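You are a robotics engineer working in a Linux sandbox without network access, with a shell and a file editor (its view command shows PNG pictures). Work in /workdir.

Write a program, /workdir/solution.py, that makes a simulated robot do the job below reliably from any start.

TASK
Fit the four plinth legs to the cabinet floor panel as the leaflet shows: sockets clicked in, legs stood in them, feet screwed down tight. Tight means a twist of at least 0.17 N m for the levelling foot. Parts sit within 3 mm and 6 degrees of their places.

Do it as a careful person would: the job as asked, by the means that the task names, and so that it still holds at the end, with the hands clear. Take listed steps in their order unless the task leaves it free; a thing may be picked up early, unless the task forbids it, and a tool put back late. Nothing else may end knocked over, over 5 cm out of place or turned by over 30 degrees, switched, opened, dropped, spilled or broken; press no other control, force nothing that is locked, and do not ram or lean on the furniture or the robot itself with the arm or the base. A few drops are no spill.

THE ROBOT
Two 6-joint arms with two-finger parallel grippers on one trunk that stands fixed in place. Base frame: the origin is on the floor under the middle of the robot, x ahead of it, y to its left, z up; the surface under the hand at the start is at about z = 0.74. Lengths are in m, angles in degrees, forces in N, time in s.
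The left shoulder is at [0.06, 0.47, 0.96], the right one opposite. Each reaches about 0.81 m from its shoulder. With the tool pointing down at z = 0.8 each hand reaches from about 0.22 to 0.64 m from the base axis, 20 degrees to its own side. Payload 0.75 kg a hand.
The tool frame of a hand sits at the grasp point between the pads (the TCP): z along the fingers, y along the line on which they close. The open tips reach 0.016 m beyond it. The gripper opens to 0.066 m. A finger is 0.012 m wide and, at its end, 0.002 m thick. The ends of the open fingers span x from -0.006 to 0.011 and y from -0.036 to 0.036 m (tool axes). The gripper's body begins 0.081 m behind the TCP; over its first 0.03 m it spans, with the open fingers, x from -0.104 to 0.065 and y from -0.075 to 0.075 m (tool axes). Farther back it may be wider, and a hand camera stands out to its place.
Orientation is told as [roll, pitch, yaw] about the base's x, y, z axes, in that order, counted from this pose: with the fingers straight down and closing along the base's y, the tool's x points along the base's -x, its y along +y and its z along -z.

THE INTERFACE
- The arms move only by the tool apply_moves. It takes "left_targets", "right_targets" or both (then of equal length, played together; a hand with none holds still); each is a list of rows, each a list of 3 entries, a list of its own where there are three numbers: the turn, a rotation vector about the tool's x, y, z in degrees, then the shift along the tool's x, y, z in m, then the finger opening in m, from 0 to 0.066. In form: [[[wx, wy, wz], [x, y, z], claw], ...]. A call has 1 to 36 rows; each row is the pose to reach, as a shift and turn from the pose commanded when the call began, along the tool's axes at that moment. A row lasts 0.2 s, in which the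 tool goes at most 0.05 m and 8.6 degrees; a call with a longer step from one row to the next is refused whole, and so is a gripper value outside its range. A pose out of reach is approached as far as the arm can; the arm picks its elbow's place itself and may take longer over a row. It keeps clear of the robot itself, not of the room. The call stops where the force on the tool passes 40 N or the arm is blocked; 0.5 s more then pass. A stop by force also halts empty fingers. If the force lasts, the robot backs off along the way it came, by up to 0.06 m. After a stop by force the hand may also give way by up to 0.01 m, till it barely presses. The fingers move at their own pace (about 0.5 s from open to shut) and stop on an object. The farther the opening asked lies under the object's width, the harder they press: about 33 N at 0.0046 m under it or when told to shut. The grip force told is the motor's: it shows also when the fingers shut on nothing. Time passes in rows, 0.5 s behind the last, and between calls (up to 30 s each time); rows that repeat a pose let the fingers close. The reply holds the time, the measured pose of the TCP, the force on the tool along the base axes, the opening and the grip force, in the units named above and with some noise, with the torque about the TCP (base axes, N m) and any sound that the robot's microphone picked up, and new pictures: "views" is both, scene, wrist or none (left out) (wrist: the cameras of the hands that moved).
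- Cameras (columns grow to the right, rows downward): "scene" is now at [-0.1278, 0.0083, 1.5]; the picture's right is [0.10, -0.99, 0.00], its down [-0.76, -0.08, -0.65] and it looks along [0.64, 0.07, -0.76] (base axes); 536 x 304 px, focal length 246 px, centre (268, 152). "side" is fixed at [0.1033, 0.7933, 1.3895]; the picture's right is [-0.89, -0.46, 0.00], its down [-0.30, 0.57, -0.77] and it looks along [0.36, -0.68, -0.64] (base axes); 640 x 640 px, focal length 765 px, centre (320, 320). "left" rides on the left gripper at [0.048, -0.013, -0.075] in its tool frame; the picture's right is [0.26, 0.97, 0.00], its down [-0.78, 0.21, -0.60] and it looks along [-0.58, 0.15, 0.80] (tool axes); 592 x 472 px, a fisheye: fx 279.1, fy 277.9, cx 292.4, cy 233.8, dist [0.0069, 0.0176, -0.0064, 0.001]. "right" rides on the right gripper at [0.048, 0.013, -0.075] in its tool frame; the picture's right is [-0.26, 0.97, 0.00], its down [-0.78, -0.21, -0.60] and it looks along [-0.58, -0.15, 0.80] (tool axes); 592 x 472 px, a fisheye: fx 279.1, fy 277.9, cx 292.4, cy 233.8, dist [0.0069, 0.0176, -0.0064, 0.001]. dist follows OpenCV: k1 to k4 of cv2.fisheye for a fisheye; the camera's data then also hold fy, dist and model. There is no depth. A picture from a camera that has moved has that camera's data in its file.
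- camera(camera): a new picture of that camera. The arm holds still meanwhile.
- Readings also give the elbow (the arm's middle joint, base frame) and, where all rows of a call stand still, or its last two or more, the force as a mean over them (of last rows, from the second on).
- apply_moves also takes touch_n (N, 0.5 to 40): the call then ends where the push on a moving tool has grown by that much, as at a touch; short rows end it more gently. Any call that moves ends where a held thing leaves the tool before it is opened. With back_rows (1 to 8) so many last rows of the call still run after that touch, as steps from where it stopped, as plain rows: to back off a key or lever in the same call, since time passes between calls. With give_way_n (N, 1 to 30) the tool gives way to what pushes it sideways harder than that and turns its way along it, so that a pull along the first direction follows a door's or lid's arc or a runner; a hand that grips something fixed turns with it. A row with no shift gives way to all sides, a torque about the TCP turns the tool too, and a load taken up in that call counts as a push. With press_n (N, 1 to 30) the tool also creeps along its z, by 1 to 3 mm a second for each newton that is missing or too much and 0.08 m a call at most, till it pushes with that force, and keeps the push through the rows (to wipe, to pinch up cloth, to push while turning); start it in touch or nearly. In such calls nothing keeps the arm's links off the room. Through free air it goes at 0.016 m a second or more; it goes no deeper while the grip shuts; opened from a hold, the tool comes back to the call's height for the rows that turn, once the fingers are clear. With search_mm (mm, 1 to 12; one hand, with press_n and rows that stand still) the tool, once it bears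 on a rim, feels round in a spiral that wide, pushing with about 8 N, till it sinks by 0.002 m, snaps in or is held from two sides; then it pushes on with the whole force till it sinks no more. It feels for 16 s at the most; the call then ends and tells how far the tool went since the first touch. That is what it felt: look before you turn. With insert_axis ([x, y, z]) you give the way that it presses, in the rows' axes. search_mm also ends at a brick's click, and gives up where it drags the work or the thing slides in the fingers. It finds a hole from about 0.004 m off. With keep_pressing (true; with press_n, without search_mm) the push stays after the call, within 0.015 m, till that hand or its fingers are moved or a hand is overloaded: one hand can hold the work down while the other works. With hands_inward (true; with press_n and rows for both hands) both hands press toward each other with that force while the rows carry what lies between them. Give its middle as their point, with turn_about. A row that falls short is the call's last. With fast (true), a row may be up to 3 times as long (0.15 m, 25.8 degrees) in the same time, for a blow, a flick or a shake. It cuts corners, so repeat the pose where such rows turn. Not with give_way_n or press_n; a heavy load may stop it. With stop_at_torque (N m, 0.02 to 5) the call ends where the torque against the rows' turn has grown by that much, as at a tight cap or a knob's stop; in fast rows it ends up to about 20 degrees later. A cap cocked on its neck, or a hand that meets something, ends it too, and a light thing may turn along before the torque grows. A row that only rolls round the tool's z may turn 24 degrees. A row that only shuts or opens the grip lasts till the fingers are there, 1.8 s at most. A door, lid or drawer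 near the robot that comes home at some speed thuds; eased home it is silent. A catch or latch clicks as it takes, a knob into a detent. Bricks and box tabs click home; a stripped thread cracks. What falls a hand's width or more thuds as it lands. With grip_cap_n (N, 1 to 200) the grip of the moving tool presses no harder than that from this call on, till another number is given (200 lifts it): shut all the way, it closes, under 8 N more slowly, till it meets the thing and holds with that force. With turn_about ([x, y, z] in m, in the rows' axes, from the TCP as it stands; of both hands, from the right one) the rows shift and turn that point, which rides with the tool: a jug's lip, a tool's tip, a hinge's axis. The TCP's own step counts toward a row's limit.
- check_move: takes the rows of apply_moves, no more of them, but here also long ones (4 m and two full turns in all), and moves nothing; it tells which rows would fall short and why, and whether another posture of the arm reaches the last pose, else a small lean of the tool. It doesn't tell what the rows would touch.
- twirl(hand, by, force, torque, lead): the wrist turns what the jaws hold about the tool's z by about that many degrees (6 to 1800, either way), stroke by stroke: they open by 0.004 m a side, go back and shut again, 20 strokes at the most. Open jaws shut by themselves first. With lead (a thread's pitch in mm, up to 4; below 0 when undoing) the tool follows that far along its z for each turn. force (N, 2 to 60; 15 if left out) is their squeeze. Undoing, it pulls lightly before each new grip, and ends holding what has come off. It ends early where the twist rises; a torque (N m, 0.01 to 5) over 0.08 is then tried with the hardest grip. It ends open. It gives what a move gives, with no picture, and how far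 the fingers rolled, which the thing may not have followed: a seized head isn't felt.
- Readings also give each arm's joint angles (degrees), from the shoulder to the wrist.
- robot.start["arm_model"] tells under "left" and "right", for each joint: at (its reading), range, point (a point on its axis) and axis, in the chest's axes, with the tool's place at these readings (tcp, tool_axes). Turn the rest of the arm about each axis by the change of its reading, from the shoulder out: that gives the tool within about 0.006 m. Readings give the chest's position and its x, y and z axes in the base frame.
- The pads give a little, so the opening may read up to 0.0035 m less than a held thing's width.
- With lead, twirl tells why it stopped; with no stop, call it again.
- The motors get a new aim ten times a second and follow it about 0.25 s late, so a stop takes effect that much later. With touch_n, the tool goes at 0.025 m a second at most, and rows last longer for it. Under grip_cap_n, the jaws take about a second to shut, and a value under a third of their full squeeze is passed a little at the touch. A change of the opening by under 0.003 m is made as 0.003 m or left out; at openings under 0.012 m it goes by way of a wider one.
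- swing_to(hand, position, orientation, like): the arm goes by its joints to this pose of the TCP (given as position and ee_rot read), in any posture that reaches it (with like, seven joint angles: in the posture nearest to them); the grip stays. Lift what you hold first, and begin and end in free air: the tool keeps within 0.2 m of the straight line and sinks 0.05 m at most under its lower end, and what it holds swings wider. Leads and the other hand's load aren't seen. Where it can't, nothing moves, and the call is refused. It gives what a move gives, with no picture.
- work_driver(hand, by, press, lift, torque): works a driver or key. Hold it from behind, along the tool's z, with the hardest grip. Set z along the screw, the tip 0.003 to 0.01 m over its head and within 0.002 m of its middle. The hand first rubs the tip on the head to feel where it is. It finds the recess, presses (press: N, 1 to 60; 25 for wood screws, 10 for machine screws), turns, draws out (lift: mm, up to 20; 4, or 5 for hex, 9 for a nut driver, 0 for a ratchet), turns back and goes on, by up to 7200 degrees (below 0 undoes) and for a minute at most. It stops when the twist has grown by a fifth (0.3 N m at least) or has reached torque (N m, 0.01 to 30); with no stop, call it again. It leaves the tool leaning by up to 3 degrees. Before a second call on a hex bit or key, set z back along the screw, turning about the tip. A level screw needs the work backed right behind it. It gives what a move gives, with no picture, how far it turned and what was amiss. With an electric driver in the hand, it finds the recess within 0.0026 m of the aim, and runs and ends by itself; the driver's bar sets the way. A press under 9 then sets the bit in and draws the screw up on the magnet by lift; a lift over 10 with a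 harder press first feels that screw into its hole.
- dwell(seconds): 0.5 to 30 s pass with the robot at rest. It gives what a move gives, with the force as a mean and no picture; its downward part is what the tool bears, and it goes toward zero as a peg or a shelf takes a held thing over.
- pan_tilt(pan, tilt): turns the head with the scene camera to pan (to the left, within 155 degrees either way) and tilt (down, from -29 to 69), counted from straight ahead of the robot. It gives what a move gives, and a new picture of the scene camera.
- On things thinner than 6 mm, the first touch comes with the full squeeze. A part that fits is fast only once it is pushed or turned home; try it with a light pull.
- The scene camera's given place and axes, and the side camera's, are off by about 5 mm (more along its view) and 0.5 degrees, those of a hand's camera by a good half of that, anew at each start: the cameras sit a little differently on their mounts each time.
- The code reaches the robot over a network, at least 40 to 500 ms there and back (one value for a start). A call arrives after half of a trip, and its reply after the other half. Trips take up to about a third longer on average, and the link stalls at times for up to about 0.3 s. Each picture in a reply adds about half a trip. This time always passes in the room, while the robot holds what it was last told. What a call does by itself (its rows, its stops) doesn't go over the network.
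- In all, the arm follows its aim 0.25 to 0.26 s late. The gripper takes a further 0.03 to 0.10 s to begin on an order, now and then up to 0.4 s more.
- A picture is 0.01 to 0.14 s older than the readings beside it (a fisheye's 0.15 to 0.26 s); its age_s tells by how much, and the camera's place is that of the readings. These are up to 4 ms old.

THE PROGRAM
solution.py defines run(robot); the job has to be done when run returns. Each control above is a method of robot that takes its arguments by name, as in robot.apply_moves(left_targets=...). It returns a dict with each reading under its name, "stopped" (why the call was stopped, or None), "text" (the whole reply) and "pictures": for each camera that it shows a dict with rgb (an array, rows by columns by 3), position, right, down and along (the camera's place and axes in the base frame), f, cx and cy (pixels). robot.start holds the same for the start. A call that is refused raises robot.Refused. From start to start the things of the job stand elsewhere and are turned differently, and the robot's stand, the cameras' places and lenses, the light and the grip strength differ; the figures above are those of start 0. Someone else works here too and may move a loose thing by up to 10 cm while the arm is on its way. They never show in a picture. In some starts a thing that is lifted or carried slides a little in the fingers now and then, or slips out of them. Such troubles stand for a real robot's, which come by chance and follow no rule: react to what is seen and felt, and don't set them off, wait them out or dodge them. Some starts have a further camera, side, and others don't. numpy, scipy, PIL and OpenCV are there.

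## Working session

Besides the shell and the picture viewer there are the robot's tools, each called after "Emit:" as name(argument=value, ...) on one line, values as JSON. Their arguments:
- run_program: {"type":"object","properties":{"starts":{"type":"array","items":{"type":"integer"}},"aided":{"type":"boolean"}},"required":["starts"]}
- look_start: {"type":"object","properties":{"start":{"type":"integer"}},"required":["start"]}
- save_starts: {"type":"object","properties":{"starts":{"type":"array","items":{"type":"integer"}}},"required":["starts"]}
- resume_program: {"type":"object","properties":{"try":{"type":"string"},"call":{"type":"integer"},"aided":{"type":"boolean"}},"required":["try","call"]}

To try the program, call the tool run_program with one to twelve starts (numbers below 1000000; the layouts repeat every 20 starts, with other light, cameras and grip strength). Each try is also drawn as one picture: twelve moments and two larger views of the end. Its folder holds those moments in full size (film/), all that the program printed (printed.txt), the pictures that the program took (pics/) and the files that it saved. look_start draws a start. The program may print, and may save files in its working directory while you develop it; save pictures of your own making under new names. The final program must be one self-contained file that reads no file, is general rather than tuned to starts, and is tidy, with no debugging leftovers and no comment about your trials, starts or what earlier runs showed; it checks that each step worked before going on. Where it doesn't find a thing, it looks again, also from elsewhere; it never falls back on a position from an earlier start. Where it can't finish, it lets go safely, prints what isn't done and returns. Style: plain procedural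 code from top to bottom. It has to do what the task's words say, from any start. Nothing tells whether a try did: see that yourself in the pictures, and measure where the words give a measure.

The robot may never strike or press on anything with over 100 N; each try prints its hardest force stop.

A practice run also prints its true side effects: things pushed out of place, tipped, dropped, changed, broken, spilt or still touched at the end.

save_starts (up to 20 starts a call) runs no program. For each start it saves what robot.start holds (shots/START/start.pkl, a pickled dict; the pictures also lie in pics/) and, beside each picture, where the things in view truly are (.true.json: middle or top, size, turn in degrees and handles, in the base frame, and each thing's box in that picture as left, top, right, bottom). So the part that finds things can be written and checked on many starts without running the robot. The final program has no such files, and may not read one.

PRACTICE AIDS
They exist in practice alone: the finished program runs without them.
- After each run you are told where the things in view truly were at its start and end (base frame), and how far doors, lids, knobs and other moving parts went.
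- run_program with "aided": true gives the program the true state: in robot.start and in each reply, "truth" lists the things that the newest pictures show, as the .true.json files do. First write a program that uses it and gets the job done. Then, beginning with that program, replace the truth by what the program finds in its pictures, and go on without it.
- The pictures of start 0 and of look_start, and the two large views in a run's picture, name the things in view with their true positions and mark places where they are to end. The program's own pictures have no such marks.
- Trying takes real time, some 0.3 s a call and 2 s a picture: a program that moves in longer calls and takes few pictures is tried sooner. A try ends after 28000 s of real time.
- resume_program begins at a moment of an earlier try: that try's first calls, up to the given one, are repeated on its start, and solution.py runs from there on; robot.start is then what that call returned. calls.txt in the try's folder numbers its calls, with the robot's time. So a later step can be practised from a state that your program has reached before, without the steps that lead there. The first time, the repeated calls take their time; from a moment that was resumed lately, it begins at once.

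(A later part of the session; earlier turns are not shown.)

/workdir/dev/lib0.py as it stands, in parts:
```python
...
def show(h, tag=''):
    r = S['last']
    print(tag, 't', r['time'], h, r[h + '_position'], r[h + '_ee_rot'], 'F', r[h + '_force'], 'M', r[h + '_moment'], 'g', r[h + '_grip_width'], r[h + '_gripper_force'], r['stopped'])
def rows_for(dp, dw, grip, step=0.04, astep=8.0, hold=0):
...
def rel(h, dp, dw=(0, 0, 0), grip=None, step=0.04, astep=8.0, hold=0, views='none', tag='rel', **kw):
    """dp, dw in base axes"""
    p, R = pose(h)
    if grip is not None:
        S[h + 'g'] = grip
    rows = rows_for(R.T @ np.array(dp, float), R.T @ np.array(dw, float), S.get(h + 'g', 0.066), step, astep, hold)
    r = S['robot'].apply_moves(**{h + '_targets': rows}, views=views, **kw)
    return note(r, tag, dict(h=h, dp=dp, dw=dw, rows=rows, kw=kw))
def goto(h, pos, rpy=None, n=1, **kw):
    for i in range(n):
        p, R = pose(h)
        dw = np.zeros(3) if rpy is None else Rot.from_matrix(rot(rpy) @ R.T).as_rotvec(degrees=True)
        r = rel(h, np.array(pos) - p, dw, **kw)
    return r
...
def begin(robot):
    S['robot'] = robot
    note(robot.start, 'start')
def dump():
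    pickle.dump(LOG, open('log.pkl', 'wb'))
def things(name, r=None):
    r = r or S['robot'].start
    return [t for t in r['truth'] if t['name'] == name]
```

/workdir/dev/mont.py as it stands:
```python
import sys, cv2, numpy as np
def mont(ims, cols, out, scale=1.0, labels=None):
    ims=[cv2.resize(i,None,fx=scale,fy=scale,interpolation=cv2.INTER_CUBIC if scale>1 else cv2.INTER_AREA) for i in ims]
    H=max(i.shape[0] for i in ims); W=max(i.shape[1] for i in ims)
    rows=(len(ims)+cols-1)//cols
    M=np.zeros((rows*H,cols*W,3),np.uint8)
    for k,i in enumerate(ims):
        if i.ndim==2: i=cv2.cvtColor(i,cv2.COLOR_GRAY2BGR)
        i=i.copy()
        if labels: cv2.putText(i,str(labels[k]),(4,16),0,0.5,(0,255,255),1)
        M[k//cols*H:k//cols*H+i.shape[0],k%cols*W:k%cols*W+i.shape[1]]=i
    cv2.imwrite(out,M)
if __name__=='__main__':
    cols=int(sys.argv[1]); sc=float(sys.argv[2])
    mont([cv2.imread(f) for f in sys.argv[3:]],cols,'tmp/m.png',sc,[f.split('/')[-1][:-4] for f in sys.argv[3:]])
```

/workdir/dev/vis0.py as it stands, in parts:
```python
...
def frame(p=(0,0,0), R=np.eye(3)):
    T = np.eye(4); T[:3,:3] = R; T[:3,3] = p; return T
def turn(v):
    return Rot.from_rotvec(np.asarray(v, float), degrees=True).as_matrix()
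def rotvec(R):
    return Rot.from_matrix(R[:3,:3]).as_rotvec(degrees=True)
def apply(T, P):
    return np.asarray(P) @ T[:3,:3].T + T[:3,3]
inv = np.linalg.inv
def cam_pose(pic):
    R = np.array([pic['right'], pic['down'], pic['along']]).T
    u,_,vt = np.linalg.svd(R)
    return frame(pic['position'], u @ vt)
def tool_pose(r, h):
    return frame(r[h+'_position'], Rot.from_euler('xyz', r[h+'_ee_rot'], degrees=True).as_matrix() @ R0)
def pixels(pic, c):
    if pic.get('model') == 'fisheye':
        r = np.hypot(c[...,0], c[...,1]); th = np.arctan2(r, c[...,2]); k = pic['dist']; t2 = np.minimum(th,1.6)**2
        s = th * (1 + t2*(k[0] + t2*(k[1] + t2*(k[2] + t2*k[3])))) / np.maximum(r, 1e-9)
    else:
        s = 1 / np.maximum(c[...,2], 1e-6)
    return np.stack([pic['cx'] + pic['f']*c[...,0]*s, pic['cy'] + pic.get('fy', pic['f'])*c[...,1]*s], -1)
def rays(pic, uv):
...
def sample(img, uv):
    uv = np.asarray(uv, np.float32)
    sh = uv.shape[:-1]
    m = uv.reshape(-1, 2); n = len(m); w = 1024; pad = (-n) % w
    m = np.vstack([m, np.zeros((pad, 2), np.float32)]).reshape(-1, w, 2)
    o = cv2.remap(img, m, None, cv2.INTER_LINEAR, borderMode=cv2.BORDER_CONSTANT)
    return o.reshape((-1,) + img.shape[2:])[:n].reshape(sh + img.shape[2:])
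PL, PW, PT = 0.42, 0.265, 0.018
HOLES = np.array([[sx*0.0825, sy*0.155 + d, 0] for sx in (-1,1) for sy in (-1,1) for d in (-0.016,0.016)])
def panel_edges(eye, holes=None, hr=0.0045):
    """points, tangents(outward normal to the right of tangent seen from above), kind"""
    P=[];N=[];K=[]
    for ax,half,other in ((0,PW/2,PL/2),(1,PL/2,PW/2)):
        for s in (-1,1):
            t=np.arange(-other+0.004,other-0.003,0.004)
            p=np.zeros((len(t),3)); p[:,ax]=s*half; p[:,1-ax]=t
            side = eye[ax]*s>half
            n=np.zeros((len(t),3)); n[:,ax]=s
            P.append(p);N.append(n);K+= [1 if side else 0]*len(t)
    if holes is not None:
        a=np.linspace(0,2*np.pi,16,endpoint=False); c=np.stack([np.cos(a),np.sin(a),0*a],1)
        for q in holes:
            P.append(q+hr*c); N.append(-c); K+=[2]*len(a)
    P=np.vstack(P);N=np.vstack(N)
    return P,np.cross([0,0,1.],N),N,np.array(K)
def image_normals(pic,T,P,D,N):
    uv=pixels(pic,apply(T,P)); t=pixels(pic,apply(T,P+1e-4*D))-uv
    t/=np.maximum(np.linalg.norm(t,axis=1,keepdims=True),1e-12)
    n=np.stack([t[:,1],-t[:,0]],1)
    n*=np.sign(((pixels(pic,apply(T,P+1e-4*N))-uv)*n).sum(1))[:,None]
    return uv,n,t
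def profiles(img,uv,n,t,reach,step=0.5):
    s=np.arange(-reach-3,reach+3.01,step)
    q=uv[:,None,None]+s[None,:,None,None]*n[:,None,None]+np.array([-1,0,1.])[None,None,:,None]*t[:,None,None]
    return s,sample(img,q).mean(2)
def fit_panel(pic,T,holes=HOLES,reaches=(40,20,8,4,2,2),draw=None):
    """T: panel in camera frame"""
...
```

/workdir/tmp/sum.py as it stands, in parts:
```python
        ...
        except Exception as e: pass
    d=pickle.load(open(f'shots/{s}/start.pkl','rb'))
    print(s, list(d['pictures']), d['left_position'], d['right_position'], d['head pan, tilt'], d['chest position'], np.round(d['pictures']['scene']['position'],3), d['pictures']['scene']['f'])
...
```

Emit:
run_program(starts=[4,9,13], aided=true)

```text
start 4: the program ran to its end; ended at 105 s after 36 calls; force stops 0; side effects: none; picture: runs/006_start4/film.png
truly, at the start (base frame, m): cabinet floor panel middle [0.481, 0.043, 0.749], turned -95.0 degrees; plinth leg middle [0.65, 0.417, 0.796], turned -90.0 degrees; plinth leg middle [0.564, -0.28, 0.796], turned -92.0 degrees; plinth leg middle [0.649, 0.335, 0.796], turned -90.0 degrees; plinth leg middle [0.562, -0.362, 0.796], turned -92.0 degrees; leg socket middle [0.48, 0.418, 0.776], turned -90.0 degrees; levelling foot middle [0.565, 0.417, 0.764], turned -90.0 degrees; leg socket middle [0.394, -0.275, 0.776], turned -92.0 degrees; levelling foot middle [0.479, -0.277, 0.764], turned -92.0 degrees; leg socket middle [0.479, 0.336, 0.776], turned -90.0 degrees; levelling foot middle [0.564, 0.335, 0.764], turned -90.0 degrees; leg socket middle [0.392, -0.357, 0.776], turned -92.0 degrees; levelling foot middle [0.477, -0.359, 0.764], turned -92.0 degrees; parts rack middle [0.564,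 0.376, 0.754], turned -90.0 degrees; parts rack middle [0.478, -0.318, 0.754], turned -92.0 degrees
truly, at the end (base frame, m): cabinet floor panel middle [0.481, 0.043, 0.749], turned -95.0 degrees; plinth leg middle [0.65, 0.417, 0.796], turned -90.0 degrees; plinth leg middle [0.564, -0.28, 0.796], turned -92.0 degrees; plinth leg middle [0.649, 0.335, 0.796], turned -90.0 degrees; plinth leg middle [0.562, -0.362, 0.796], turned -92.0 degrees; leg socket middle [0.48, 0.418, 0.776], turned -90.0 degrees; levelling foot middle [0.565, 0.417, 0.764], turned -90.0 degrees; leg socket middle [0.394, -0.275, 0.776], turned -92.0 degrees; levelling foot middle [0.479, -0.277, 0.764], turned -92.0 degrees; leg socket middle [0.479, 0.336, 0.776], turned -90.0 degrees; levelling foot middle [0.564, 0.335, 0.764], turned -90.0 degrees; leg socket middle [0.392, -0.357, 0.776], turned -92.0 degrees; levelling foot middle [0.477, -0.359, 0.764], turned -92.0 degrees; parts rack middle [0.478, -0.318, 0.754], turned -92.0 degrees; parts rack middle [0.564, 0.376, 0.754], turned -90.0 degrees; leaflet middle [0.831, 0.033, 0.873], turned -85.0 degrees

start 9: the program ran to its end; ended at 118 s after 36 calls; force stops 0; side effects: none; picture: runs/006_start9/film.png
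truly, at the start (base frame, m): cabinet floor panel middle [0.472, 0.041, 0.749], turned -89.0 degrees; plinth leg middle [0.609, 0.445, 0.796], turned -85.0 degrees; plinth leg middle [0.5, -0.29, 0.796], turned -94.0 degrees; plinth leg middle [0.617, 0.363, 0.796], turned -85.0 degrees; plinth leg middle [0.494, -0.372, 0.796], turned -94.0 degrees; leg socket middle [0.44, 0.43, 0.776], turned -85.0 degrees; levelling foot middle [0.525, 0.437, 0.764], turned -85.0 degrees; leg socket middle [0.33, -0.278, 0.776], turned -94.0 degrees; levelling foot middle [0.415, -0.284, 0.764], turned -94.0 degrees; leg socket middle [0.447, 0.348, 0.776], turned -85.0 degrees; levelling foot middle [0.532, 0.356, 0.764], turned -85.0 degrees; leg socket middle [0.325, -0.36, 0.776], turned -94.0 degrees; levelling foot middle [0.409, -0.366, 0.764], turned -94.0 degrees; parts rack middle [0.528, 0.397, 0.754], turned -85.0 degrees; parts rack middle [0.412, -0.325, 0.754], turned -94.0 degrees
truly, at the end (base frame, m): cabinet floor panel middle [0.472, 0.041, 0.749], turned -89.0 degrees; plinth leg middle [0.609, 0.445, 0.796], turned -85.0 degrees; plinth leg middle [0.5, -0.29, 0.796], turned -94.0 degrees; plinth leg middle [0.617, 0.363, 0.796], turned -85.0 degrees; plinth leg middle [0.494, -0.372, 0.796], turned -94.0 degrees; leg socket middle [0.44, 0.43, 0.776], turned -85.0 degrees; levelling foot middle [0.525, 0.437, 0.764], turned -85.0 degrees; leg socket middle [0.33, -0.278, 0.776], turned -94.0 degrees; levelling foot middle [0.415, -0.284, 0.764], turned -94.0 degrees; leg socket middle [0.447, 0.348, 0.776], turned -85.0 degrees; levelling foot middle [0.532, 0.356, 0.764], turned -85.0 degrees; leg socket middle [0.325, -0.36, 0.776], turned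 -94.0 degrees; levelling foot middle [0.409, -0.366, 0.764], turned -94.0 degrees; parts rack middle [0.412, -0.325, 0.754], turned -94.0 degrees; parts rack middle [0.528, 0.397, 0.754], turned -85.0 degrees; leaflet middle [0.774, 0.037, 0.873], turned -93.0 degrees

start 13: the program ran to its end; ended at 105 s after 36 calls; force stops 0; side effects: none; picture: runs/006_start13/film.png
truly, at the start (base frame, m): cabinet floor panel middle [0.542, 0.037, 0.749], turned -93.0 degrees; plinth leg middle [0.562, 0.406, 0.796], turned -105.0 degrees; plinth leg middle [0.589, -0.25, 0.796], turned -78.0 degrees; plinth leg middle [0.541, 0.327, 0.796], turned -105.0 degrees; plinth leg middle [0.606, -0.33, 0.796], turned -78.0 degrees; leg socket middle [0.398, 0.45, 0.776], turned -105.0 degrees; levelling foot middle [0.48, 0.428, 0.764], turned -105.0 degrees; leg socket middle [0.423, -0.286, 0.776], turned -78.0 degrees; levelling foot middle [0.506, -0.268, 0.764], turned -78.0 degrees; leg socket middle [0.377, 0.371, 0.776], turned -105.0 degrees; levelling foot middle [0.459, 0.349, 0.764], turned -105.0 degrees; leg socket middle [0.44, -0.366, 0.776], turned -78.0 degrees; levelling foot middle [0.523, -0.348, 0.764], turned -78.0 degrees; parts rack middle [0.47, 0.389, 0.754], turned -105.0 degrees; parts rack middle [0.514, -0.308, 0.754], turned -78.0 degrees
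truly, at the end (base frame, m): cabinet floor panel middle [0.542, 0.037, 0.749], turned -93.0 degrees; plinth leg middle [0.562, 0.406, 0.796], turned -105.0 degrees; plinth leg middle [0.589, -0.25, 0.796], turned -78.0 degrees; plinth leg middle [0.541, 0.327, 0.796], turned -105.0 degrees; plinth leg middle [0.606, -0.33, 0.796], turned -78.0 degrees; leg socket middle [0.398, 0.45, 0.776], turned -105.0 degrees; levelling foot middle [0.48, 0.428, 0.764], turned -105.0 degrees; leg socket middle [0.423, -0.286, 0.776], turned -78.0 degrees; levelling foot middle [0.506, -0.268, 0.764], turned -78.0 degrees; leg socket middle [0.377, 0.371, 0.776], turned -105.0 degrees; levelling foot middle [0.459, 0.349, 0.764], turned -105.0 degrees; leg socket middle [0.44, -0.366, 0.776], turned -78.0 degrees; levelling foot middle [0.523, -0.348, 0.764], turned -78.0 degrees; parts rack middle [0.47, 0.389, 0.754], turned -105.0 degrees; parts rack middle [0.514, -0.308, 0.754], turned -78.0 degrees; leaflet middle [0.846, 0.102, 0.873], turned -92.0 degrees
```

```bash
cd /workdir; cat > tmp/cal.py <<'E'
import sys; sys.path.insert(0,'dev')
from vis0 import *
from scipy.optimize import least_squares
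JI=[0,1,3,4,5,6]
def screws(model,q):
    T=frame([0,0,0.96]); out=[]
    for j in JI:
        a=np.array(model['axis'][j]); p=np.array(model['point'][j])
        out.append((T[:3,:3]@a,apply(T,p)))
        R=turn(a*(q[j]-model['at'][j])); T=T@frame(p-R@p,R)
    return out
def true_tool(Tt,sc,d):
    T=np.eye(4)
    for (a,p),x in zip(sc,d):
        R=turn(a*x); T=T@frame(p-R@p,R)
    return T@Tt
def grav(sc,Tt):
    pts=[(sc[1][1]+sc[2][1])/2,(sc[2][1]+sc[4][1])/2,(sc[4][1]+Tt[:3,3])/2]; m=[0.8,0.8,0.9]; first=[1,2,4]
    return np.array([sum(np.dot(sc[j][0],np.cross(pts[k]-sc[j][1],[0,0,-9.81*m[k]])) for k in range(3) if j<=first[k] or (k==2)) for j in range(6)])
if __name__=='__main__':
  for st in sys.argv[1:]:
    L=pickle.load(open(f'runs/{st}/log.pkl','rb'))
    am=pickle.load(open(f'shots/{int(st.split("start")[1])}/start.pkl','rb'))['arm_model']
    P=[t for t in L[0][2]['truth'] if 'panel' in t['name']][0]
    W=frame(P['centre'][:2]+[0.758],turn([0,0,P['yaw']+90]))
    for hand in ('right','left'):
        D=[]
        for tag,a,r in L[1:]:
            if not r.get('pictures') or a['h']!=hand: continue
            pic=r['pictures'][hand]; C=cam_pose(pic); Tt=tool_pose(r,hand)
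            f=fit_panel(pic,inv(C)@W)
            if f is None or f[1]['rms']>0.2: print('bad'); continue
            sc=screws(am[hand],r[hand+'_joint angles'])
            D.append((pic,Tt,C,sc,grav(sc,Tt),f))
        def cam(x,d,mode):
            pic,Tt,C,sc,g,f=d
            dq=x[:6]+(g*np.array([0,x[15],x[16],x[17],x[17],0]) if mode else 0)
            return true_tool(Tt,sc,dq)@frame(x[6:9]*1e-3,turn(x[9:12]))@inv(Tt)@C
        def Wp(x): return W@frame([x[12]*1e-3,x[13]*1e-3,0],turn([0,0,x[14]]))
        for mode in (0,1):
            def res(x):
                o=[x/np.array([3]*6+[3]*3+[.4]*3+[10,10,1]+[1,1,1])*0.3]
                for d in D:
                    i=d[5][1]; k=i['w']>0.3
                    o.append((((pixels(d[0],apply(inv(cam(x,d,mode))@Wp(x),i['P']))-i['tg'])*i['ng']).sum(1)+0.35*(i['K']==0))[k]*0.3)
                return np.concatenate(o)
            s=least_squares(res,np.zeros(18)); x=s.x
            E=[]
            for d in D:
                Cm=cam(x,d,mode); Cv=Wp(x)@inv(d[5][0]); tcp=(inv(d[2])@d[1])[:,3]
                E.append(np.r_[((Cv@tcp)-(Cm@tcp))[:3]*1e3,rotvec(Cv[:3,:3]@Cm[:3,:3].T)])
            print(st,hand,mode,'px rms',round(np.sqrt(np.mean(s.fun[18:]**2))/0.3,2),'dq',x[:6].round(2),'mount',x[6:12].round(2),'W',x[12:15].round(1),'sag',x[15:].round(2),'rms',np.sqrt((np.array(E)**2).mean(0)).round(2))
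E
python3 tmp/cal.py 006_start4 006_start9 006_start13
```

```text
006_start4 right 0 px rms 0.91 dq [-0.34  0.35 -0.64  0.52  1.68 -1.49] mount [ 0.81 -1.4   0.22  0.2  -0.25 -0.1 ] W [-2.8  1.7 -0.3] sag [0. 0. 0.] rms [1.02 1.12 0.73 0.26 0.34 0.16]
006_start4 right 1 px rms 0.86 dq [-0.36  0.23  0.65  0.51  1.88 -1.45] mount [ 0.95 -1.41  0.63  0.23 -0.27 -0.15] W [-2.8  1.4 -0.3] sag [ 0.02 -0.41  0.37] rms [0.88 1.07 0.71 0.25 0.32 0.16]
006_start4 left 0 px rms 0.47 dq [-1.61 -0.12 -0.46  5.11  0.1  -0.76] mount [0.45 1.38 3.41 0.02 0.18 0.41] W [ 2.8 -2.9 -0.1] sag [0. 0. 0.] rms [0.64 3.76 1.04 1.2  0.25 0.11]
006_start4 left 1 px rms 0.46 dq [-1.59  0.01 -0.7   5.12  0.12 -0.76] mount [0.41 1.41 3.54 0.03 0.17 0.39] W [ 3.1 -3.3 -0.1] sag [-0.01  0.05  0.07] rms [0.7  3.75 1.09 1.2  0.27 0.11]
006_start9 right 0 px rms 0.43 dq [-0.14  0.19 -0.46  0.36  1.73  1.26] mount [ 1.76 -1.26  0.98  0.34  0.06  0.  ] W [-3.7  1.  -0.4] sag [0. 0. 0.] rms [0.61 0.59 0.95 0.08 0.14 0.13]
006_start9 right 1 px rms 0.41 dq [-0.13 -0.2  -0.13  0.39  1.84  1.21] mount [ 1.7  -1.3   2.66  0.36  0.07  0.07] W [-4.   0.8 -0.4] sag [ 0.02 -0.07  0.46] rms [0.52 0.53 0.97 0.1  0.16 0.13]
006_start9 left 0 px rms 0.25 dq [ 0.37  0.01 -0.15 -1.59  0.66  2.05] mount [ 5.33  0.59 -4.5   0.12  0.03 -0.12] W [ 0.   1.8 -0.1] sag [0. 0. 0.] rms [0.82 0.71 0.68 0.09 0.13 0.08]
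006_start9 left 1 px rms 0.24 dq [ 0.37 -0.08  0.09 -1.59  0.71  2.  ] mount [ 5.34  0.56 -4.18  0.11  0.04 -0.16] W [-0.1  2.  -0.1] sag [ 0.01 -0.07  0.11] rms [0.8  0.69 0.67 0.09 0.13 0.07]
006_start13 right 0 px rms 0.83 dq [ 0.06  0.25 -0.36 -0.31  1.35  2.25] mount [ 0.11  1.97 -0.87  0.51  0.1   0.13] W [-3.5  1.4 -0.4] sag [0. 0. 0.] rms [1.97 1.66 1.9  0.22 0.35 0.25]
006_start13 right 1 px rms 0.78 dq [ 0.07  0.29  0.9  -0.29  1.53  2.36] mount [-0.09  2.02  0.01  0.57  0.07  0.01] W [-2.8  1.9 -0.4] sag [ 0.   -0.42  0.51] rms [2.07 1.74 2.04 0.22 0.36 0.25]
006_start13 left 0 px rms 0.26 dq [-0.6   0.17 -0.6   1.74 -0.44  3.94] mount [ 2.3   3.65 -2.41  0.3  -0.11 -0.12] W [ 4.7 -1.  -0.3] sag [0. 0. 0.] rms [1.41 2.12 2.25 1.16 0.35 0.23]
006_start13 left 1 px rms 0.26 dq [-0.6   0.27 -0.6   1.74 -0.44  3.91] mount [ 2.33  3.6  -2.67  0.3  -0.12 -0.15] W [ 4.9 -1.2 -0.3] sag [-0.   -0.02 -0.05] rms [1.43 2.1  2.23 1.17 0.35 0.23]
```

```bash
cd /workdir; sed -i 's/^            print(st,hand,mode.*/&\n            if mode and hand=="right" and len(sys.argv)==2:\n                for d,e in zip(D,E): print("   ",d[1][:3,3].round(2),e.round(2),"sd",d[5][1]["sd"].round(2),d[4].round(2)[1:5])/' tmp/cal.py; python3 tmp/cal.py 006_start4 | grep -v left; cat > tmp/a.py <<'E'
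import sys; sys.path.insert(0,'dev')
from vis0 import *
from mont import mont
ims=[]
for st in ['005_start0','005_start3','005_start9']:
  L=pickle.load(open(f'runs/{st}/log.pkl','rb'))
  P=[t for t in L[0][2]['truth'] if 'panel' in t['name']][0]
  W=frame(P['centre'][:2]+[0.758],turn([0,0,P['yaw']+90]))
  for hand,sy in (('right',-1),('left',1)):
    tag,a,r=[l for l in L if l[0]=='small' and l[1]['h']==hand][3]
    pic=r['pictures'][hand]; T,i=fit_panel(pic,inv(cam_pose(pic))@W,holes=None)
    g=np.stack(np.meshgrid(-0.0825+np.arange(-100,101)*1.5e-4,sy*0.155+np.arange(-200,201)*1.5e-4,[0.],indexing='ij'),-1)[:,:,0]
    im=sample(pic['rgb'],pixels(pic,apply(T,g)))[...,::-1].copy()
    for d in (-0.016,0.016): cv2.circle(im,(int((200+d/1.5e-4)*16),1600),int(0.0045/1.5e-4*16),(0,0,255),1,cv2.LINE_AA,4)
    ims.append(im)
mont(ims,4,'tmp/m.png')
E
python3 tmp/a.py
```

```text
006_start4 right 0 px rms 0.91 dq [-0.34  0.35 -0.64  0.52  1.68 -1.49] mount [ 0.81 -1.4   0.22  0.2  -0.25 -0.1 ] W [-2.8  1.7 -0.3] sag [0. 0. 0.] rms [1.02 1.12 0.73 0.26 0.34 0.16]
006_start4 right 1 px rms 0.86 dq [-0.36  0.23  0.65  0.51  1.88 -1.45] mount [ 0.95 -1.41  0.63  0.23 -0.27 -0.15] W [-2.8  1.4 -0.3] sag [ 0.02 -0.41  0.37] rms [0.88 1.07 0.71 0.25 0.32 0.16]
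    [ 0.38 -0.08  0.92] [-0.15 -0.38 -0.7   0.01 -0.17  0.05] sd [0.37 0.32 0.25 0.06 0.06 0.03] [8.02 3.75 0.   0.01]
    [ 0.38 -0.09  0.83] [-0.18 -0.09  1.1   0.12 -0.03 -0.03] sd [0.17 0.24 0.23 0.06 0.04 0.03] [ 8.08  3.41 -0.    0.  ]
    [ 0.38 -0.09  0.83] [ 0.55  0.07  0.51  0.02  0.01 -0.02] sd [0.07 0.13 0.08 0.02 0.02 0.02] [ 8.19  3.42 -0.   -0.02]
    [ 0.38 -0.09  0.83] [-0.34 -0.22  0.48  0.02 -0.19 -0.01] sd [0.21 0.26 0.2  0.08 0.05 0.04] [8.21 3.44 0.   0.  ]
    [0.35 0.04 0.83] [ 0.82  0.38 -0.13  0.01  0.03 -0.05] sd [0.38 0.16 0.16 0.03 0.06 0.03] [ 9.76  3.8  -0.   -0.  ]
    [ 0.5  -0.09  0.83] [ 1.31  0.98  0.55 -0.03  0.3  -0.15] sd [0.56 0.54 0.47 0.15 0.16 0.04] [ 9.72  3.8  -0.01 -0.  ]
    [ 0.55 -0.05  0.82] [ 0.8   0.89 -0.05  0.03  0.44 -0.09] sd [0.2  0.26 0.26 0.11 0.07 0.04] [9.45 3.94 0.07 0.41]
    [ 0.45 -0.06  0.85] [ 0.76 -1.2  -0.49  0.22 -0.1   0.38] sd [0.32 0.27 0.16 0.07 0.05 0.02] [8.62 3.72 0.28 0.15]
    [ 0.45 -0.05  0.86] [-2.14  3.51  0.31 -1.    1.11 -0.4 ] sd [0.38 0.43 0.44 0.09 0.08 0.02] [ 9.86  3.66  0.21 -0.12]
    [ 0.45 -0.06  0.84] [-0.09  0.19 -0.12  0.01  0.08 -0.19] sd [0.13 0.13 0.1  0.03 0.02 0.02] [ 8.75  3.72 -0.21  0.15]
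    [ 0.36 -0.08  0.9 ] [ 0.22  0.35  0.46 -0.02  0.1  -0.16] sd [0.25 0.32 0.25 0.06 0.05 0.02] [ 8.54  3.55 -0.21 -0.21]
    [ 0.33 -0.29  0.92] [-0.88 -0.85  1.91 -0.08  0.29 -0.19] sd [0.38 0.34 0.5  0.06 0.04 0.04] [ 4.46  3.41 -0.01  0.01]
    [ 0.5  -0.33  0.92] [ 0.23  0.17 -0.31 -0.04  0.17 -0.07] sd [0.29 0.2  0.3  0.02 0.04 0.03] [ 7.19  3.65 -0.01 -0.  ]
    [ 0.58 -0.33  0.92] [ 1.16  0.79  0.18 -0.05  0.16 -0.01] sd [0.34 0.3  0.79 0.04 0.05 0.05] [ 8.81  3.8  -0.15 -0.01]
    [ 0.4  -0.42  0.93] [-0.35 -0.36 -0.6  -0.02  0.08  0.02] sd [0.38 0.29 0.45 0.03 0.04 0.03] [ 4.93  3.49 -0.    0.01]
    [ 0.3  -0.21  1.02] [-1.45 -1.02 -0.74 -0.1  -0.08 -0.08] sd [0.51 1.31 0.83 0.17 0.07 0.05] [ 5.02  3.79  0.01 -0.  ]
    [ 0.45 -0.1   1.  ] [-0.21  0.88  0.92 -0.08 -0.13 -0.07] sd [0.22 0.53 0.27 0.08 0.03 0.02] [ 8.73  3.77 -0.   -0.01]
```

View /workdir/tmp/m.png

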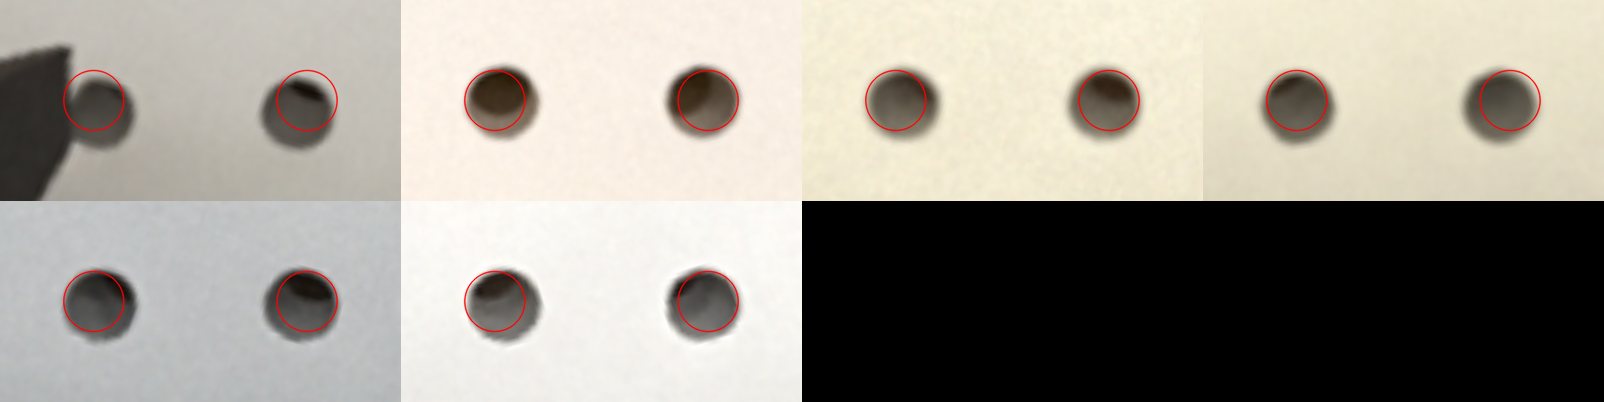

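```bash
cd /workdir; cat > tmp/a.py <<'E'
import sys; sys.path.insert(0,'dev')
from vis0 import *
from mont import mont
L=pickle.load(open(f'runs/005_start9/log.pkl','rb'))
ims=[]
for hand in ('right',):
    G=[l for l in L if l[0]=='grip' and l[1]['h']==hand]
    for tag,a,r in (G[4],G[1]):
        pic=r['pictures'][hand]; print(r[hand+'_grip_width'], (inv(tool_pose(r,hand))@cam_pose(pic)).round(4))
        im=(255*(pic['rgb'][130:440,60:530,::-1]/255.)**0.5).astype(np.uint8)
        im=cv2.resize(im,None,fx=2,fy=2,interpolation=cv2.INTER_CUBIC)
        for x in range(100,530,50): cv2.putText(im,str(x),((x-60)*2,12),0,0.4,(0,0,255)); cv2.line(im,((x-60)*2,0),((x-60)*2,20),(0,0,255))
        for y in range(150,440,50): cv2.putText(im,str(y),(0,(y-130)*2),0,0.4,(0,0,255)); cv2.line(im,(0,(y-130)*2),(20,(y-130)*2),(0,0,255))
        ims.append(im)
mont(ims,2,'tmp/m.png')
E
python3 tmp/a.py
```

```text
0.066 [[-0.2562 -0.7764 -0.5759  0.0494]
 [ 0.9666 -0.2064 -0.1518  0.0135]
 [-0.001  -0.5955  0.8033 -0.0743]
 [ 0.      0.      0.      1.    ]]
0.0351 [[-0.2554 -0.7763 -0.5763  0.0492]
 [ 0.9668 -0.2061 -0.1509  0.0135]
 [-0.0016 -0.5957  0.8032 -0.0746]
 [ 0.      0.      0.      1.    ]]
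```

View /workdir/tmp/m.png

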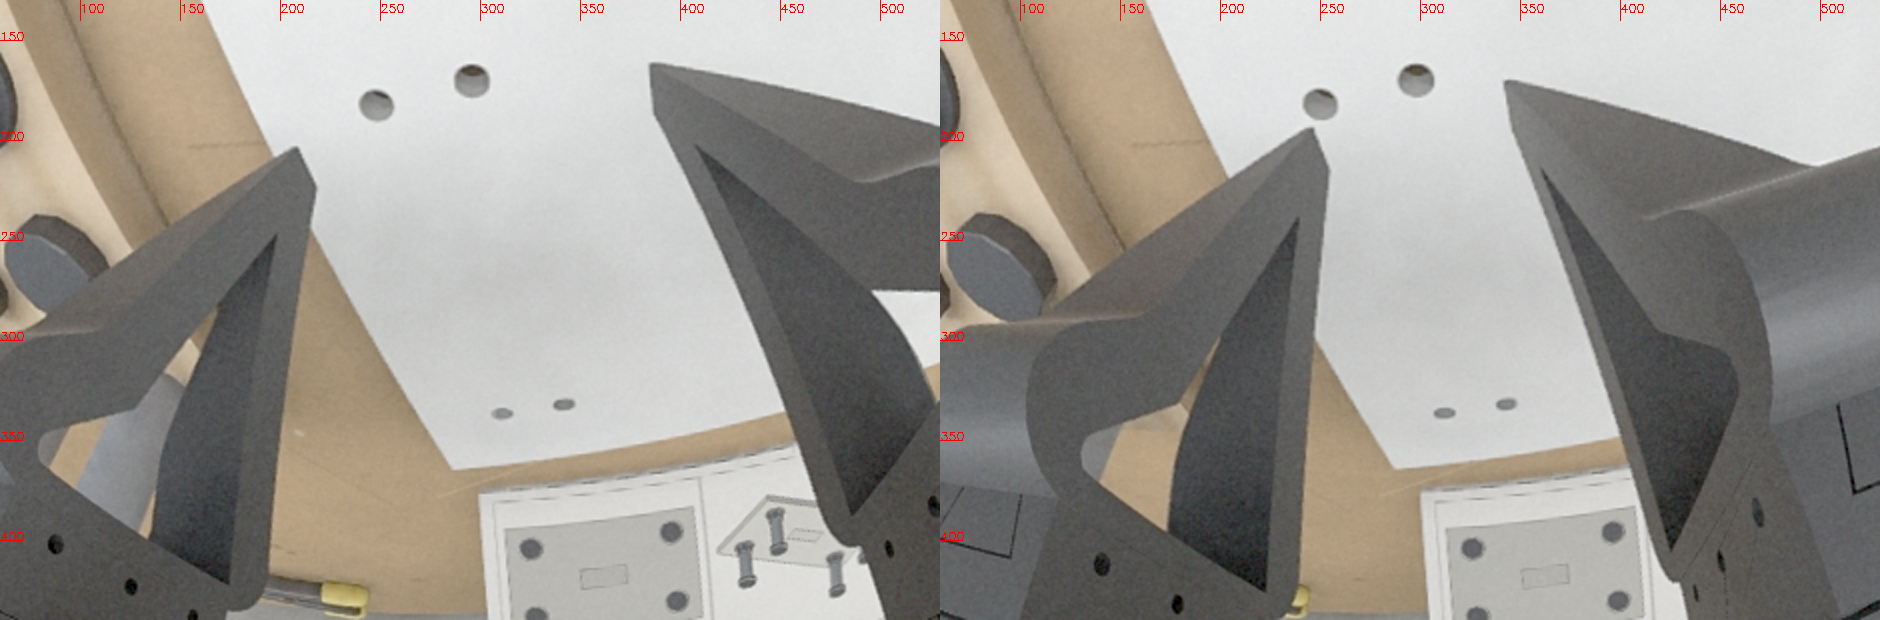

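```bash
cd /workdir; sed -i 's/sx\*0.0825, sy\*0.155 + d, 0\] for sx in (-1,1) for sy in (-1,1) for d in (-0.016,0.016)/sx*0.082, sy*0.155 + d, 0] for sx in (-1,1) for sy in (-1,1) for d in (-0.015,0.015)/; s/hr=0.0045/hr=0.00525/' dev/vis0.py; cat > tmp/fing.py <<'E'
import sys; sys.path.insert(0,'dev')
from vis0 import *
from mont import mont
from scipy.optimize import least_squares
L=pickle.load(open(f'runs/005_start9/log.pkl','rb'))
G=[l for l in L if l[0]=='grip' and l[1]['h']=='right']
def ray(r,uv):
    pic=r['pictures']['right']; M=frame([.0017,-.0013,.0015])@inv(tool_pose(r,'right'))@cam_pose(pic)
    return M[:3,3],M[:3,:3]@rays(pic,np.array(uv))
def onplane(r,uv,y):
    o,d=ray(r,uv); return o+d*(y-o[1])/d[1]
r=G[4][2]
px=lambda x,y:(60+x/2-0.25,130+y/2-0.25)
for n,uv,y in (('A',px(299,147),-.033),('B',px(317,187),-.033),('C',px(268,592),-.033),('A',px(649,64),.033),('B',px(653,113),.033),('C',px(826,518),.033),('knee',px(105,330),-.033),('knee',px(860,182),.033),('hump',px(0,345),-.033)):
    print(n,(onplane(r,uv,y)*1e3).round(1))
# data
D=[]
for s in range(20):
    r=pickle.load(open(f'shots/{s}/start.pkl','rb'))
    for h in ('left','right'): D.append(((s,h),r['pictures'][h],inv(tool_pose(r,h))@cam_pose(r['pictures'][h]),r[h+'_grip_width']))
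for s in (0,3,9):
    for tag,a,r in pickle.load(open(f'runs/005_start{s}/log.pkl','rb')):
        if tag=='grip' and r[a['h']+'_grip_width']>0.01:
            h=a['h']; D.append(((s,h),r['pictures'][h],inv(tool_pose(r,h))@cam_pose(r['pictures'][h]),r[h+'_grip_width']))
keys=sorted({d[0] for d in D})
print('reported',np.array([d[2][:3,3]*[1,1 if d[0][1]=='right' else -1,1] for d in D[:40]]).mean(0),np.array([d[2][:3,3]*[1,1 if d[0][1]=='right' else -1,1] for d in D[:40]]).std(0))
def edges(g,w):
    A=np.array([g[0],g[1],g[2]]);B=np.array([g[3],g[1],g[4]]);C=np.array([g[5],g[6],-50.]);A2=np.array([g[0],g[7],g[2]]);E=np.array([g[8],g[9],-25.])
    P=[];Dd=[];N=[]
    for s in (-1,1):
        for a,b,n,k,lo in ((A,B,[0,-1,1],8,.15),(B,C,[-1,-1,0],20,.04),(A2,E,[1,1,0],14,.05)):
            m=np.array([1,s,1.]); t=np.linspace(lo,1-lo,k)[:,None]
            P.append(((a+(b-a)*t)*1e-3+[0,w/2,0])*m); Dd.append(np.tile((b-a)*m/np.linalg.norm(b-a),(k,1))); N.append(np.tile(np.array(n)*m,(k,1)))
    return np.vstack(P),np.vstack(Dd),np.vstack(N)
g=np.array([5.5,0,16,-5.5,16,-25,0,2,18,14.])
X=np.zeros((len(keys),6))
def Tm(x,M): return inv(frame(x[:3]*1e-3)@frame(M[:3,3],turn(x[3:])@M[:3,:3]))
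if __name__=='__main__':
  g[[0,3,5]]=[float(a) for a in sys.argv[1:4]] if len(sys.argv)>1 else g[[0,3,5]]
  for reach in (22,16,10,5,3,2):
    O=[]
    for k,pic,M,w in D:
        P,Dd,N=edges(g,w); uv,n,t=image_normals(pic,Tm(X[keys.index(k)],M),P,Dd,N)
        s,pr=profiles(pic['rgb'].astype(np.float32),uv,n,t,reach); b=pr.mean(2)
        gr=b[:,8:-4]-b[:,4:-8]; ss=s[6:-6]; sc=np.where((b[:,:-12]<70)&(gr>10),gr,0)
        i=sc.argmax(1); rr=np.arange(len(i)); good=(sc[rr,i]>0)&(i>0)&(i<len(ss)-1); i=np.clip(i,1,len(ss)-2)
        a,bb,c=gr[rr,i-1],gr[rr,i],gr[rr,i+1]; off=ss[i]+0.5*np.clip(0.5*(a-c)/np.minimum(a-2*bb+c,-1e-6),-1,1)
        O.append((uv+off[:,None]*n,n,good))
    def r1(g,x,j):
        k,pic,M,w=D[j]; tg,n,good=O[j]
        return ((pixels(pic,apply(Tm(x,M),edges(g,w)[0]))-tg)*n).sum(1)*good
    for it in range(4):
        nP=10+6*len(keys); A=np.diag(np.r_[[1e-4]*10,np.tile([.1/9]*3+[.1/.09]*3,len(keys))]); b=A@np.r_[np.zeros(10),X.ravel()]; ee=[]
        for j,d in enumerate(D):
            m=keys.index(d[0]); e=r1(g,X[m],j)
            J=np.stack([(r1(g+v,X[m],j)-e)/.01 for v in np.eye(10)*.01]+[(r1(g,X[m]+v,j)-e)/.01 for v in np.eye(6)*.01],1)
            w=1/(1+(e/max(.4,reach/5))**2); ix=np.r_[np.arange(10),10+6*m+np.arange(6)]
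            A[np.ix_(ix,ix)]+=J.T@(J*w[:,None]); b[ix]+=J.T@(w*e); ee.append(e[O[j][2]])
        x=-np.linalg.solve(A,b); g+=x[:10]; X+=x[10:].reshape(-1,6)
    ee=np.concatenate(ee); print(reach,g.round(2),np.median(abs(ee)).round(2),len(ee)/len(D))
  print(X.mean(0),X.std(0))
  for k in [(4,'right'),(4,'left'),(9,'right'),(9,'left'),(13,'right'),(13,'left')]: print(k,X[keys.index(k)].round(2))
  TT=np.array([(d[2][:3,3]+X[keys.index(d[0])][:3]*1e-3)*[1,1 if d[0][1]=='right' else -1,1] for d in D[:40]]); print('true',TT.mean(0),TT.std(0))
E
python3 tmp/fing.py; python3 tmp/cal.py 006_start4 006_start9 006_start13 | grep ' 0 px'
```

```text
A [  7.7 -33.   19.7]
B [ -1.8 -33.   19.1]
C [-16.7 -33.  -55.4]
A [12.4 33.   9.9]
B [ 2.7 33.  10.7]
C [ -3.5  33.  -58.2]
knee [ 23.1 -33.  -41.6]
knee [ 28.2  33.  -47.3]
hump [ 32.  -33.  -51.5]
reported [ 0.0483  0.0129 -0.0743] [0.0008 0.0008 0.0002]
22 [  6.37   0.67  21.4   -3.75  18.55 -26.62   6.29   0.88  16.78  19.34] 0.31 77.09375
16 [  7.08   0.22  18.37  -2.92  18.81 -26.85   6.67   1.86  15.99  20.23] 0.16 80.453125
10 [  7.1    0.12  17.44  -2.81  17.54 -26.71   6.67   2.04  15.8   20.01] 0.13 79.78125
5 [  7.2    0.05  17.15  -2.67  17.22 -26.81   6.74   2.04  15.74  20.16] 0.12 78.421875
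3 [  7.2    0.04  17.11  -2.64  17.16 -26.87   6.77   2.1   15.71  20.23] 0.11 78.015625
2 [  7.21   0.04  17.11  -2.63  17.15 -26.9    6.79   2.1   15.7   20.27] 0.1 77.625
[-0.0003  0.0881  0.007  -0.0223 -0.0055 -0.026 ] [2.2492 1.8641 2.5198 0.2395 0.1269 0.176 ]
(4, 'right') [-1.18 -2.26  1.87  0.14 -0.25  0.16]
(4, 'left') [-1.73  0.34  4.04 -0.39  0.24 -0.13]
(9, 'right') [-0.21 -2.07  2.24  0.33  0.05 -0.08]
(9, 'left') [ 3.65 -0.   -3.54 -0.12  0.06 -0.26]
(13, 'right') [-1.67  0.97  0.32  0.53  0.09  0.07]
(13, 'left') [ 0.28  3.79 -1.53  0.23  0.08 -0.3 ]
true [ 0.0483  0.0129 -0.0743] [0.0021 0.0016 0.0025]
006_start4 right 0 px rms 0.91 dq [-0.33  0.38 -0.7   0.52  1.73 -1.44] mount [ 0.74 -1.47  0.33  0.18 -0.26 -0.12] W [-2.9  1.8 -0.4] sag [0. 0. 0.] rms [0.47 1.01 1.28 0.17 0.13 0.08]
006_start4 left 0 px rms 0.46 dq [-1.62 -0.12 -0.43  5.12  0.09 -0.6 ] mount [0.29 1.2  3.23 0.01 0.2  0.56] W [ 2.7 -2.9 -0.1] sag [0. 0. 0.] rms [0.91 1.06 0.86 0.25 0.29 0.11]
006_start9 right 0 px rms 0.43 dq [-0.15  0.19 -0.46  0.37  1.72  1.21] mount [ 1.75 -1.25  1.06  0.34  0.06  0.05] W [-3.7  1.  -0.4] sag [0. 0. 0.] rms [0.48 0.96 0.76 0.06 0.15 0.15]
006_start9 left 0 px rms 0.25 dq [ 0.35  0.02 -0.16 -1.59  0.66  2.02] mount [ 5.34  0.57 -4.46  0.12  0.03 -0.13] W [ 0.   1.9 -0.1] sag [0. 0. 0.] rms [0.37 0.2  0.39 0.05 0.08 0.05]
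006_start13 right 0 px rms 0.86 dq [ 0.07  0.33 -0.5  -0.31  1.41  2.29] mount [ 0.04  1.98 -0.95  0.5   0.11  0.1 ] W [-3.3  1.6 -0.4] sag [0. 0. 0.] rms [2.09 1.58 4.19 0.78 0.76 0.58]
006_start13 left 0 px rms 0.26 dq [-0.61  0.19 -0.61  1.75 -0.44  3.96] mount [ 2.2   3.52 -2.42  0.29 -0.11 -0.1 ] W [ 4.8 -1.1 -0.3] sag [0. 0. 0.] rms [2.19 2.7  2.03 0.47 0.18 0.2 ]
```

```bash
cd /workdir; cat > dev/e5.py <<'E'
def tp(tag):
    r = cam('scene')
    print(tag, [(t['centre'], t['yaw']) for t in r['truth'] if 'panel' in t['name']])
def extra(r):
    print('   |', r['text'].split('head pan')[1].split('\n', 1)[1:] )
def run(robot):
    begin(robot)
    P = things('cabinet floor panel')[0]
    c = np.array(P['centre'][:2]); yaw = P['yaw'] + 90
    goto('right', [0.30, -0.42, 0.97], [0, 0, 0])
    h = 'left'
    goto(h, [c[0] - 0.03, c[1] + 0.02, 0.85], [0, 0, 0], grip=0.02)
    goto(h, [c[0] - 0.03, c[1] + 0.02, 0.79], [0, 0, 0], hold=2); show(h)
    r = rel(h, [0, 0, -0.03], touch_n=4); show(h); extra(r)
    for f in (10, 25):
        r = rel(h, [0, 0, 0], hold=5, press_n=f); show(h, 'pressed'); extra(r)
        r = rel(h, [-0.03, 0, 0], step=0.005, hold=2, press_n=f); show(h, 'dragged'); extra(r)
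        tp(f)
    rel(h, [0, 0, 0.06]); show(h)
    goto(h, [c[0] - 0.22, c[1], 0.83], [0, 0, 0])
    goto(h, [c[0] - 0.22, c[1], 0.766], [0, 0, 0], hold=3); show(h)
    for k in range(7):
        rel(h, [0.015, 0, 0], step=0.003); show(h, 'push')
    tp('pushed')
    rel(h, [-0.02, 0, 0]); rel(h, [0, 0, 0.1])
    dump()
E
cat dev/lib0.py dev/e5.py > solution.py
```

```text
(no output)
```

Emit:
run_program(starts=[3], aided=true)

```text
start 3: the program ran to its end; ended at 37 s after 23 calls; force stops 0; side effects: none; picture: runs/007_start3/film.png
truly, at the start (base frame, m): cabinet floor panel middle [0.463, 0.045, 0.749], turned -94.0 degrees; plinth leg middle [0.553, 0.471, 0.796], turned -78.0 degrees; plinth leg middle [0.59, -0.283, 0.796], turned -83.0 degrees; plinth leg middle [0.569, 0.391, 0.796], turned -78.0 degrees; plinth leg middle [0.6, -0.364, 0.796], turned -83.0 degrees; leg socket middle [0.386, 0.436, 0.776], turned -78.0 degrees; levelling foot middle [0.469, 0.453, 0.764], turned -78.0 degrees; leg socket middle [0.421, -0.303, 0.776], turned -83.0 degrees; levelling foot middle [0.506, -0.293, 0.764], turned -83.0 degrees; leg socket middle [0.403, 0.355, 0.776], turned -78.0 degrees; levelling foot middle [0.486, 0.373, 0.764], turned -78.0 degrees; leg socket middle [0.431, -0.384, 0.776], turned -83.0 degrees; levelling foot middle [0.515, -0.374, 0.764], turned -83.0 degrees; parts rack middle [0.478, 0.413, 0.754], turned -78.0 degrees; parts rack middle [0.51, -0.333, 0.754], turned -83.0 degrees
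truly, at the end (base frame, m): cabinet floor panel middle [0.463, 0.045, 0.749], turned -94.0 degrees; plinth leg middle [0.553, 0.471, 0.796], turned -78.0 degrees; plinth leg middle [0.59, -0.283, 0.796], turned -83.0 degrees; plinth leg middle [0.569, 0.391, 0.796], turned -78.0 degrees; plinth leg middle [0.6, -0.364, 0.796], turned -83.0 degrees; leg socket middle [0.386, 0.436, 0.776], turned -78.0 degrees; levelling foot middle [0.469, 0.453, 0.764], turned -78.0 degrees; leg socket middle [0.421, -0.303, 0.776], turned -83.0 degrees; levelling foot middle [0.506, -0.293, 0.764], turned -83.0 degrees; leg socket middle [0.403, 0.355, 0.776], turned -78.0 degrees; levelling foot middle [0.486, 0.373, 0.764], turned -78.0 degrees; leg socket middle [0.431, -0.384, 0.776], turned -83.0 degrees; levelling foot middle [0.515, -0.374, 0.764], turned -83.0 degrees; parts rack middle [0.51, -0.333, 0.754], turned -83.0 degrees; parts rack middle [0.478, 0.413, 0.754], turned -78.0 degrees
 t 6.5 left [0.4371, 0.0623, 0.7956] [-0.4, -0.4, 0.2] F [-0.5, -0.9, 0.4] M [0.03, 0.03, 0.0] g 0.02 0.0 None
 t 8.5 left [0.4374, 0.0615, 0.7772] [-0.5, -0.6, 0.1] F [1.0, -0.9, 1.6] M [-0.02, 0.09, -0.03] g 0.02 0.1 stopped in row 1 (left hand): the force on the tool changed by as much as was asked; the commanded pose now lies on the row's line, as far along as the tool got
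   | ["stopped in row 1 (left hand): the force on the tool changed by as much as was asked; the commanded pose now lies on the row's line, as far along as the tool got"]
pressed t 10.4 left [0.4397, 0.0592, 0.7769] [-1.2, -1.2, 0.1] F [-6.5, 5.9, 12.6] M [-0.06, 0.15, -0.08] g 0.0196 0.0 None
   | []
dragged t 12.9 left [0.4296, 0.0645, 0.7767] [-2.2, -2.8, 1.1] F [7.6, -2.7, 10.4] M [0.19, 0.0, -0.1] g 0.02 0.0 None
   | []
10 [([0.463, 0.045, 0.749], -94.0)]
pressed t 15.2 left [0.43, 0.0637, 0.7767] [-2.3, -3.0, 1.1] F [-2.0, 7.6, 27.4] M [0.51, 0.24, -0.06] g 0.0212 3.8 None
   | []
dragged t 17.5 left [0.427, 0.0666, 0.7769] [-4.3, -5.4, 2.7] F [11.8, 0.3, 24.4] M [0.33, 0.03, -0.13] g 0.0204 1.1 None
   | []
25 [([0.463, 0.045, 0.749], -94.0)]
 t 19.0 left [0.3814, 0.063, 0.7851] [0.6, 0.2, -0.1] F [0.0, 0.6, -1.3] M [-0.01, -0.04, -0.01] g 0.02 0.2 None
 t 22.3 left [0.2435, 0.0414, 0.7779] [-1.2, -0.6, 0.1] F [0.1, 0.2, 1.2] M [0.03, -0.01, 0.01] g 0.02 0.2 None
push t 24.0 left [0.2555, 0.0467, 0.7746] [-0.6, -0.4, 0.1] F [-1.4, 3.2, 0.7] M [-0.02, -0.07, 0.03] g 0.02 0.1 None
push t 25.8 left [0.2703, 0.046, 0.7752] [-0.6, -0.3, 0.1] F [-2.4, 3.0, 0.5] M [-0.01, -0.05, 0.04] g 0.02 0.1 None
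push t 27.6 left [0.2857, 0.0465, 0.7752] [-0.5, -0.3, 0.1] F [-1.8, 2.3, 1.3] M [-0.04, -0.02, -0.02] g 0.02 0.0 None
push t 29.3 left [0.3001, 0.0466, 0.7748] [-0.6, -0.2, 0.1] F [-1.1, 2.7, 0.5] M [0.0, 0.0, -0.02] g 0.02 0.1 None
push t 31.0 left [0.3146, 0.0466, 0.7749] [-0.6, -0.2, 0.1] F [-2.7, 2.5, 1.6] M [-0.05, -0.02, 0.02] g 0.02 0.1 None
push t 32.8 left [0.326, 0.045, 0.774] [-0.5, 0.1, -0.1] F [-3.9, 2.4, 0.5] M [0.01, 0.01, 0.06] g 0.02 0.0 None
push t 34.5 left [0.3272, 0.0396, 0.7722] [-0.3, 0.9, -1.1] F [-8.5, 3.5, 1.7] M [-0.03, 0.03, 0.08] g 0.02 0.0 None
pushed [([0.463, 0.045, 0.749], -94.0)]
```

```bash
cd /workdir; cut -c1-330 runs/007_start3/printed.txt | head -12
```

```text
 t 6.5 left [0.4371, 0.0623, 0.7956] [-0.4, -0.4, 0.2] F [-0.5, -0.9, 0.4] M [0.03, 0.03, 0.0] g 0.02 0.0 None
 t 8.5 left [0.4374, 0.0615, 0.7772] [-0.5, -0.6, 0.1] F [1.0, -0.9, 1.6] M [-0.02, 0.09, -0.03] g 0.02 0.1 stopped in row 1 (left hand): the force on the tool changed by as much as was asked; the commanded pose now lies on the row's line, as far along as the tool got
   | ["stopped in row 1 (left hand): the force on the tool changed by as much as was asked; the commanded pose now lies on the row's line, as far along as the tool got"]
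pressed t 10.4 left [0.4397, 0.0592, 0.7769] [-1.2, -1.2, 0.1] F [-6.5, 5.9, 12.6] M [-0.06, 0.15, -0.08] g 0.0196 0.0 None
   | []
dragged t 12.9 left [0.4296, 0.0645, 0.7767] [-2.2, -2.8, 1.1] F [7.6, -2.7, 10.4] M [0.19, 0.0, -0.1] g 0.02 0.0 None
   | []
10 [([0.463, 0.045, 0.749], -94.0)]
pressed t 15.2 left [0.43, 0.0637, 0.7767] [-2.3, -3.0, 1.1] F [-2.0, 7.6, 27.4] M [0.51, 0.24, -0.06] g 0.0212 3.8 None
   | []
dragged t 17.5 left [0.427, 0.0666, 0.7769] [-4.3, -5.4, 2.7] F [11.8, 0.3, 24.4] M [0.33, 0.03, -0.13] g 0.0204 1.1 None
   | []
```

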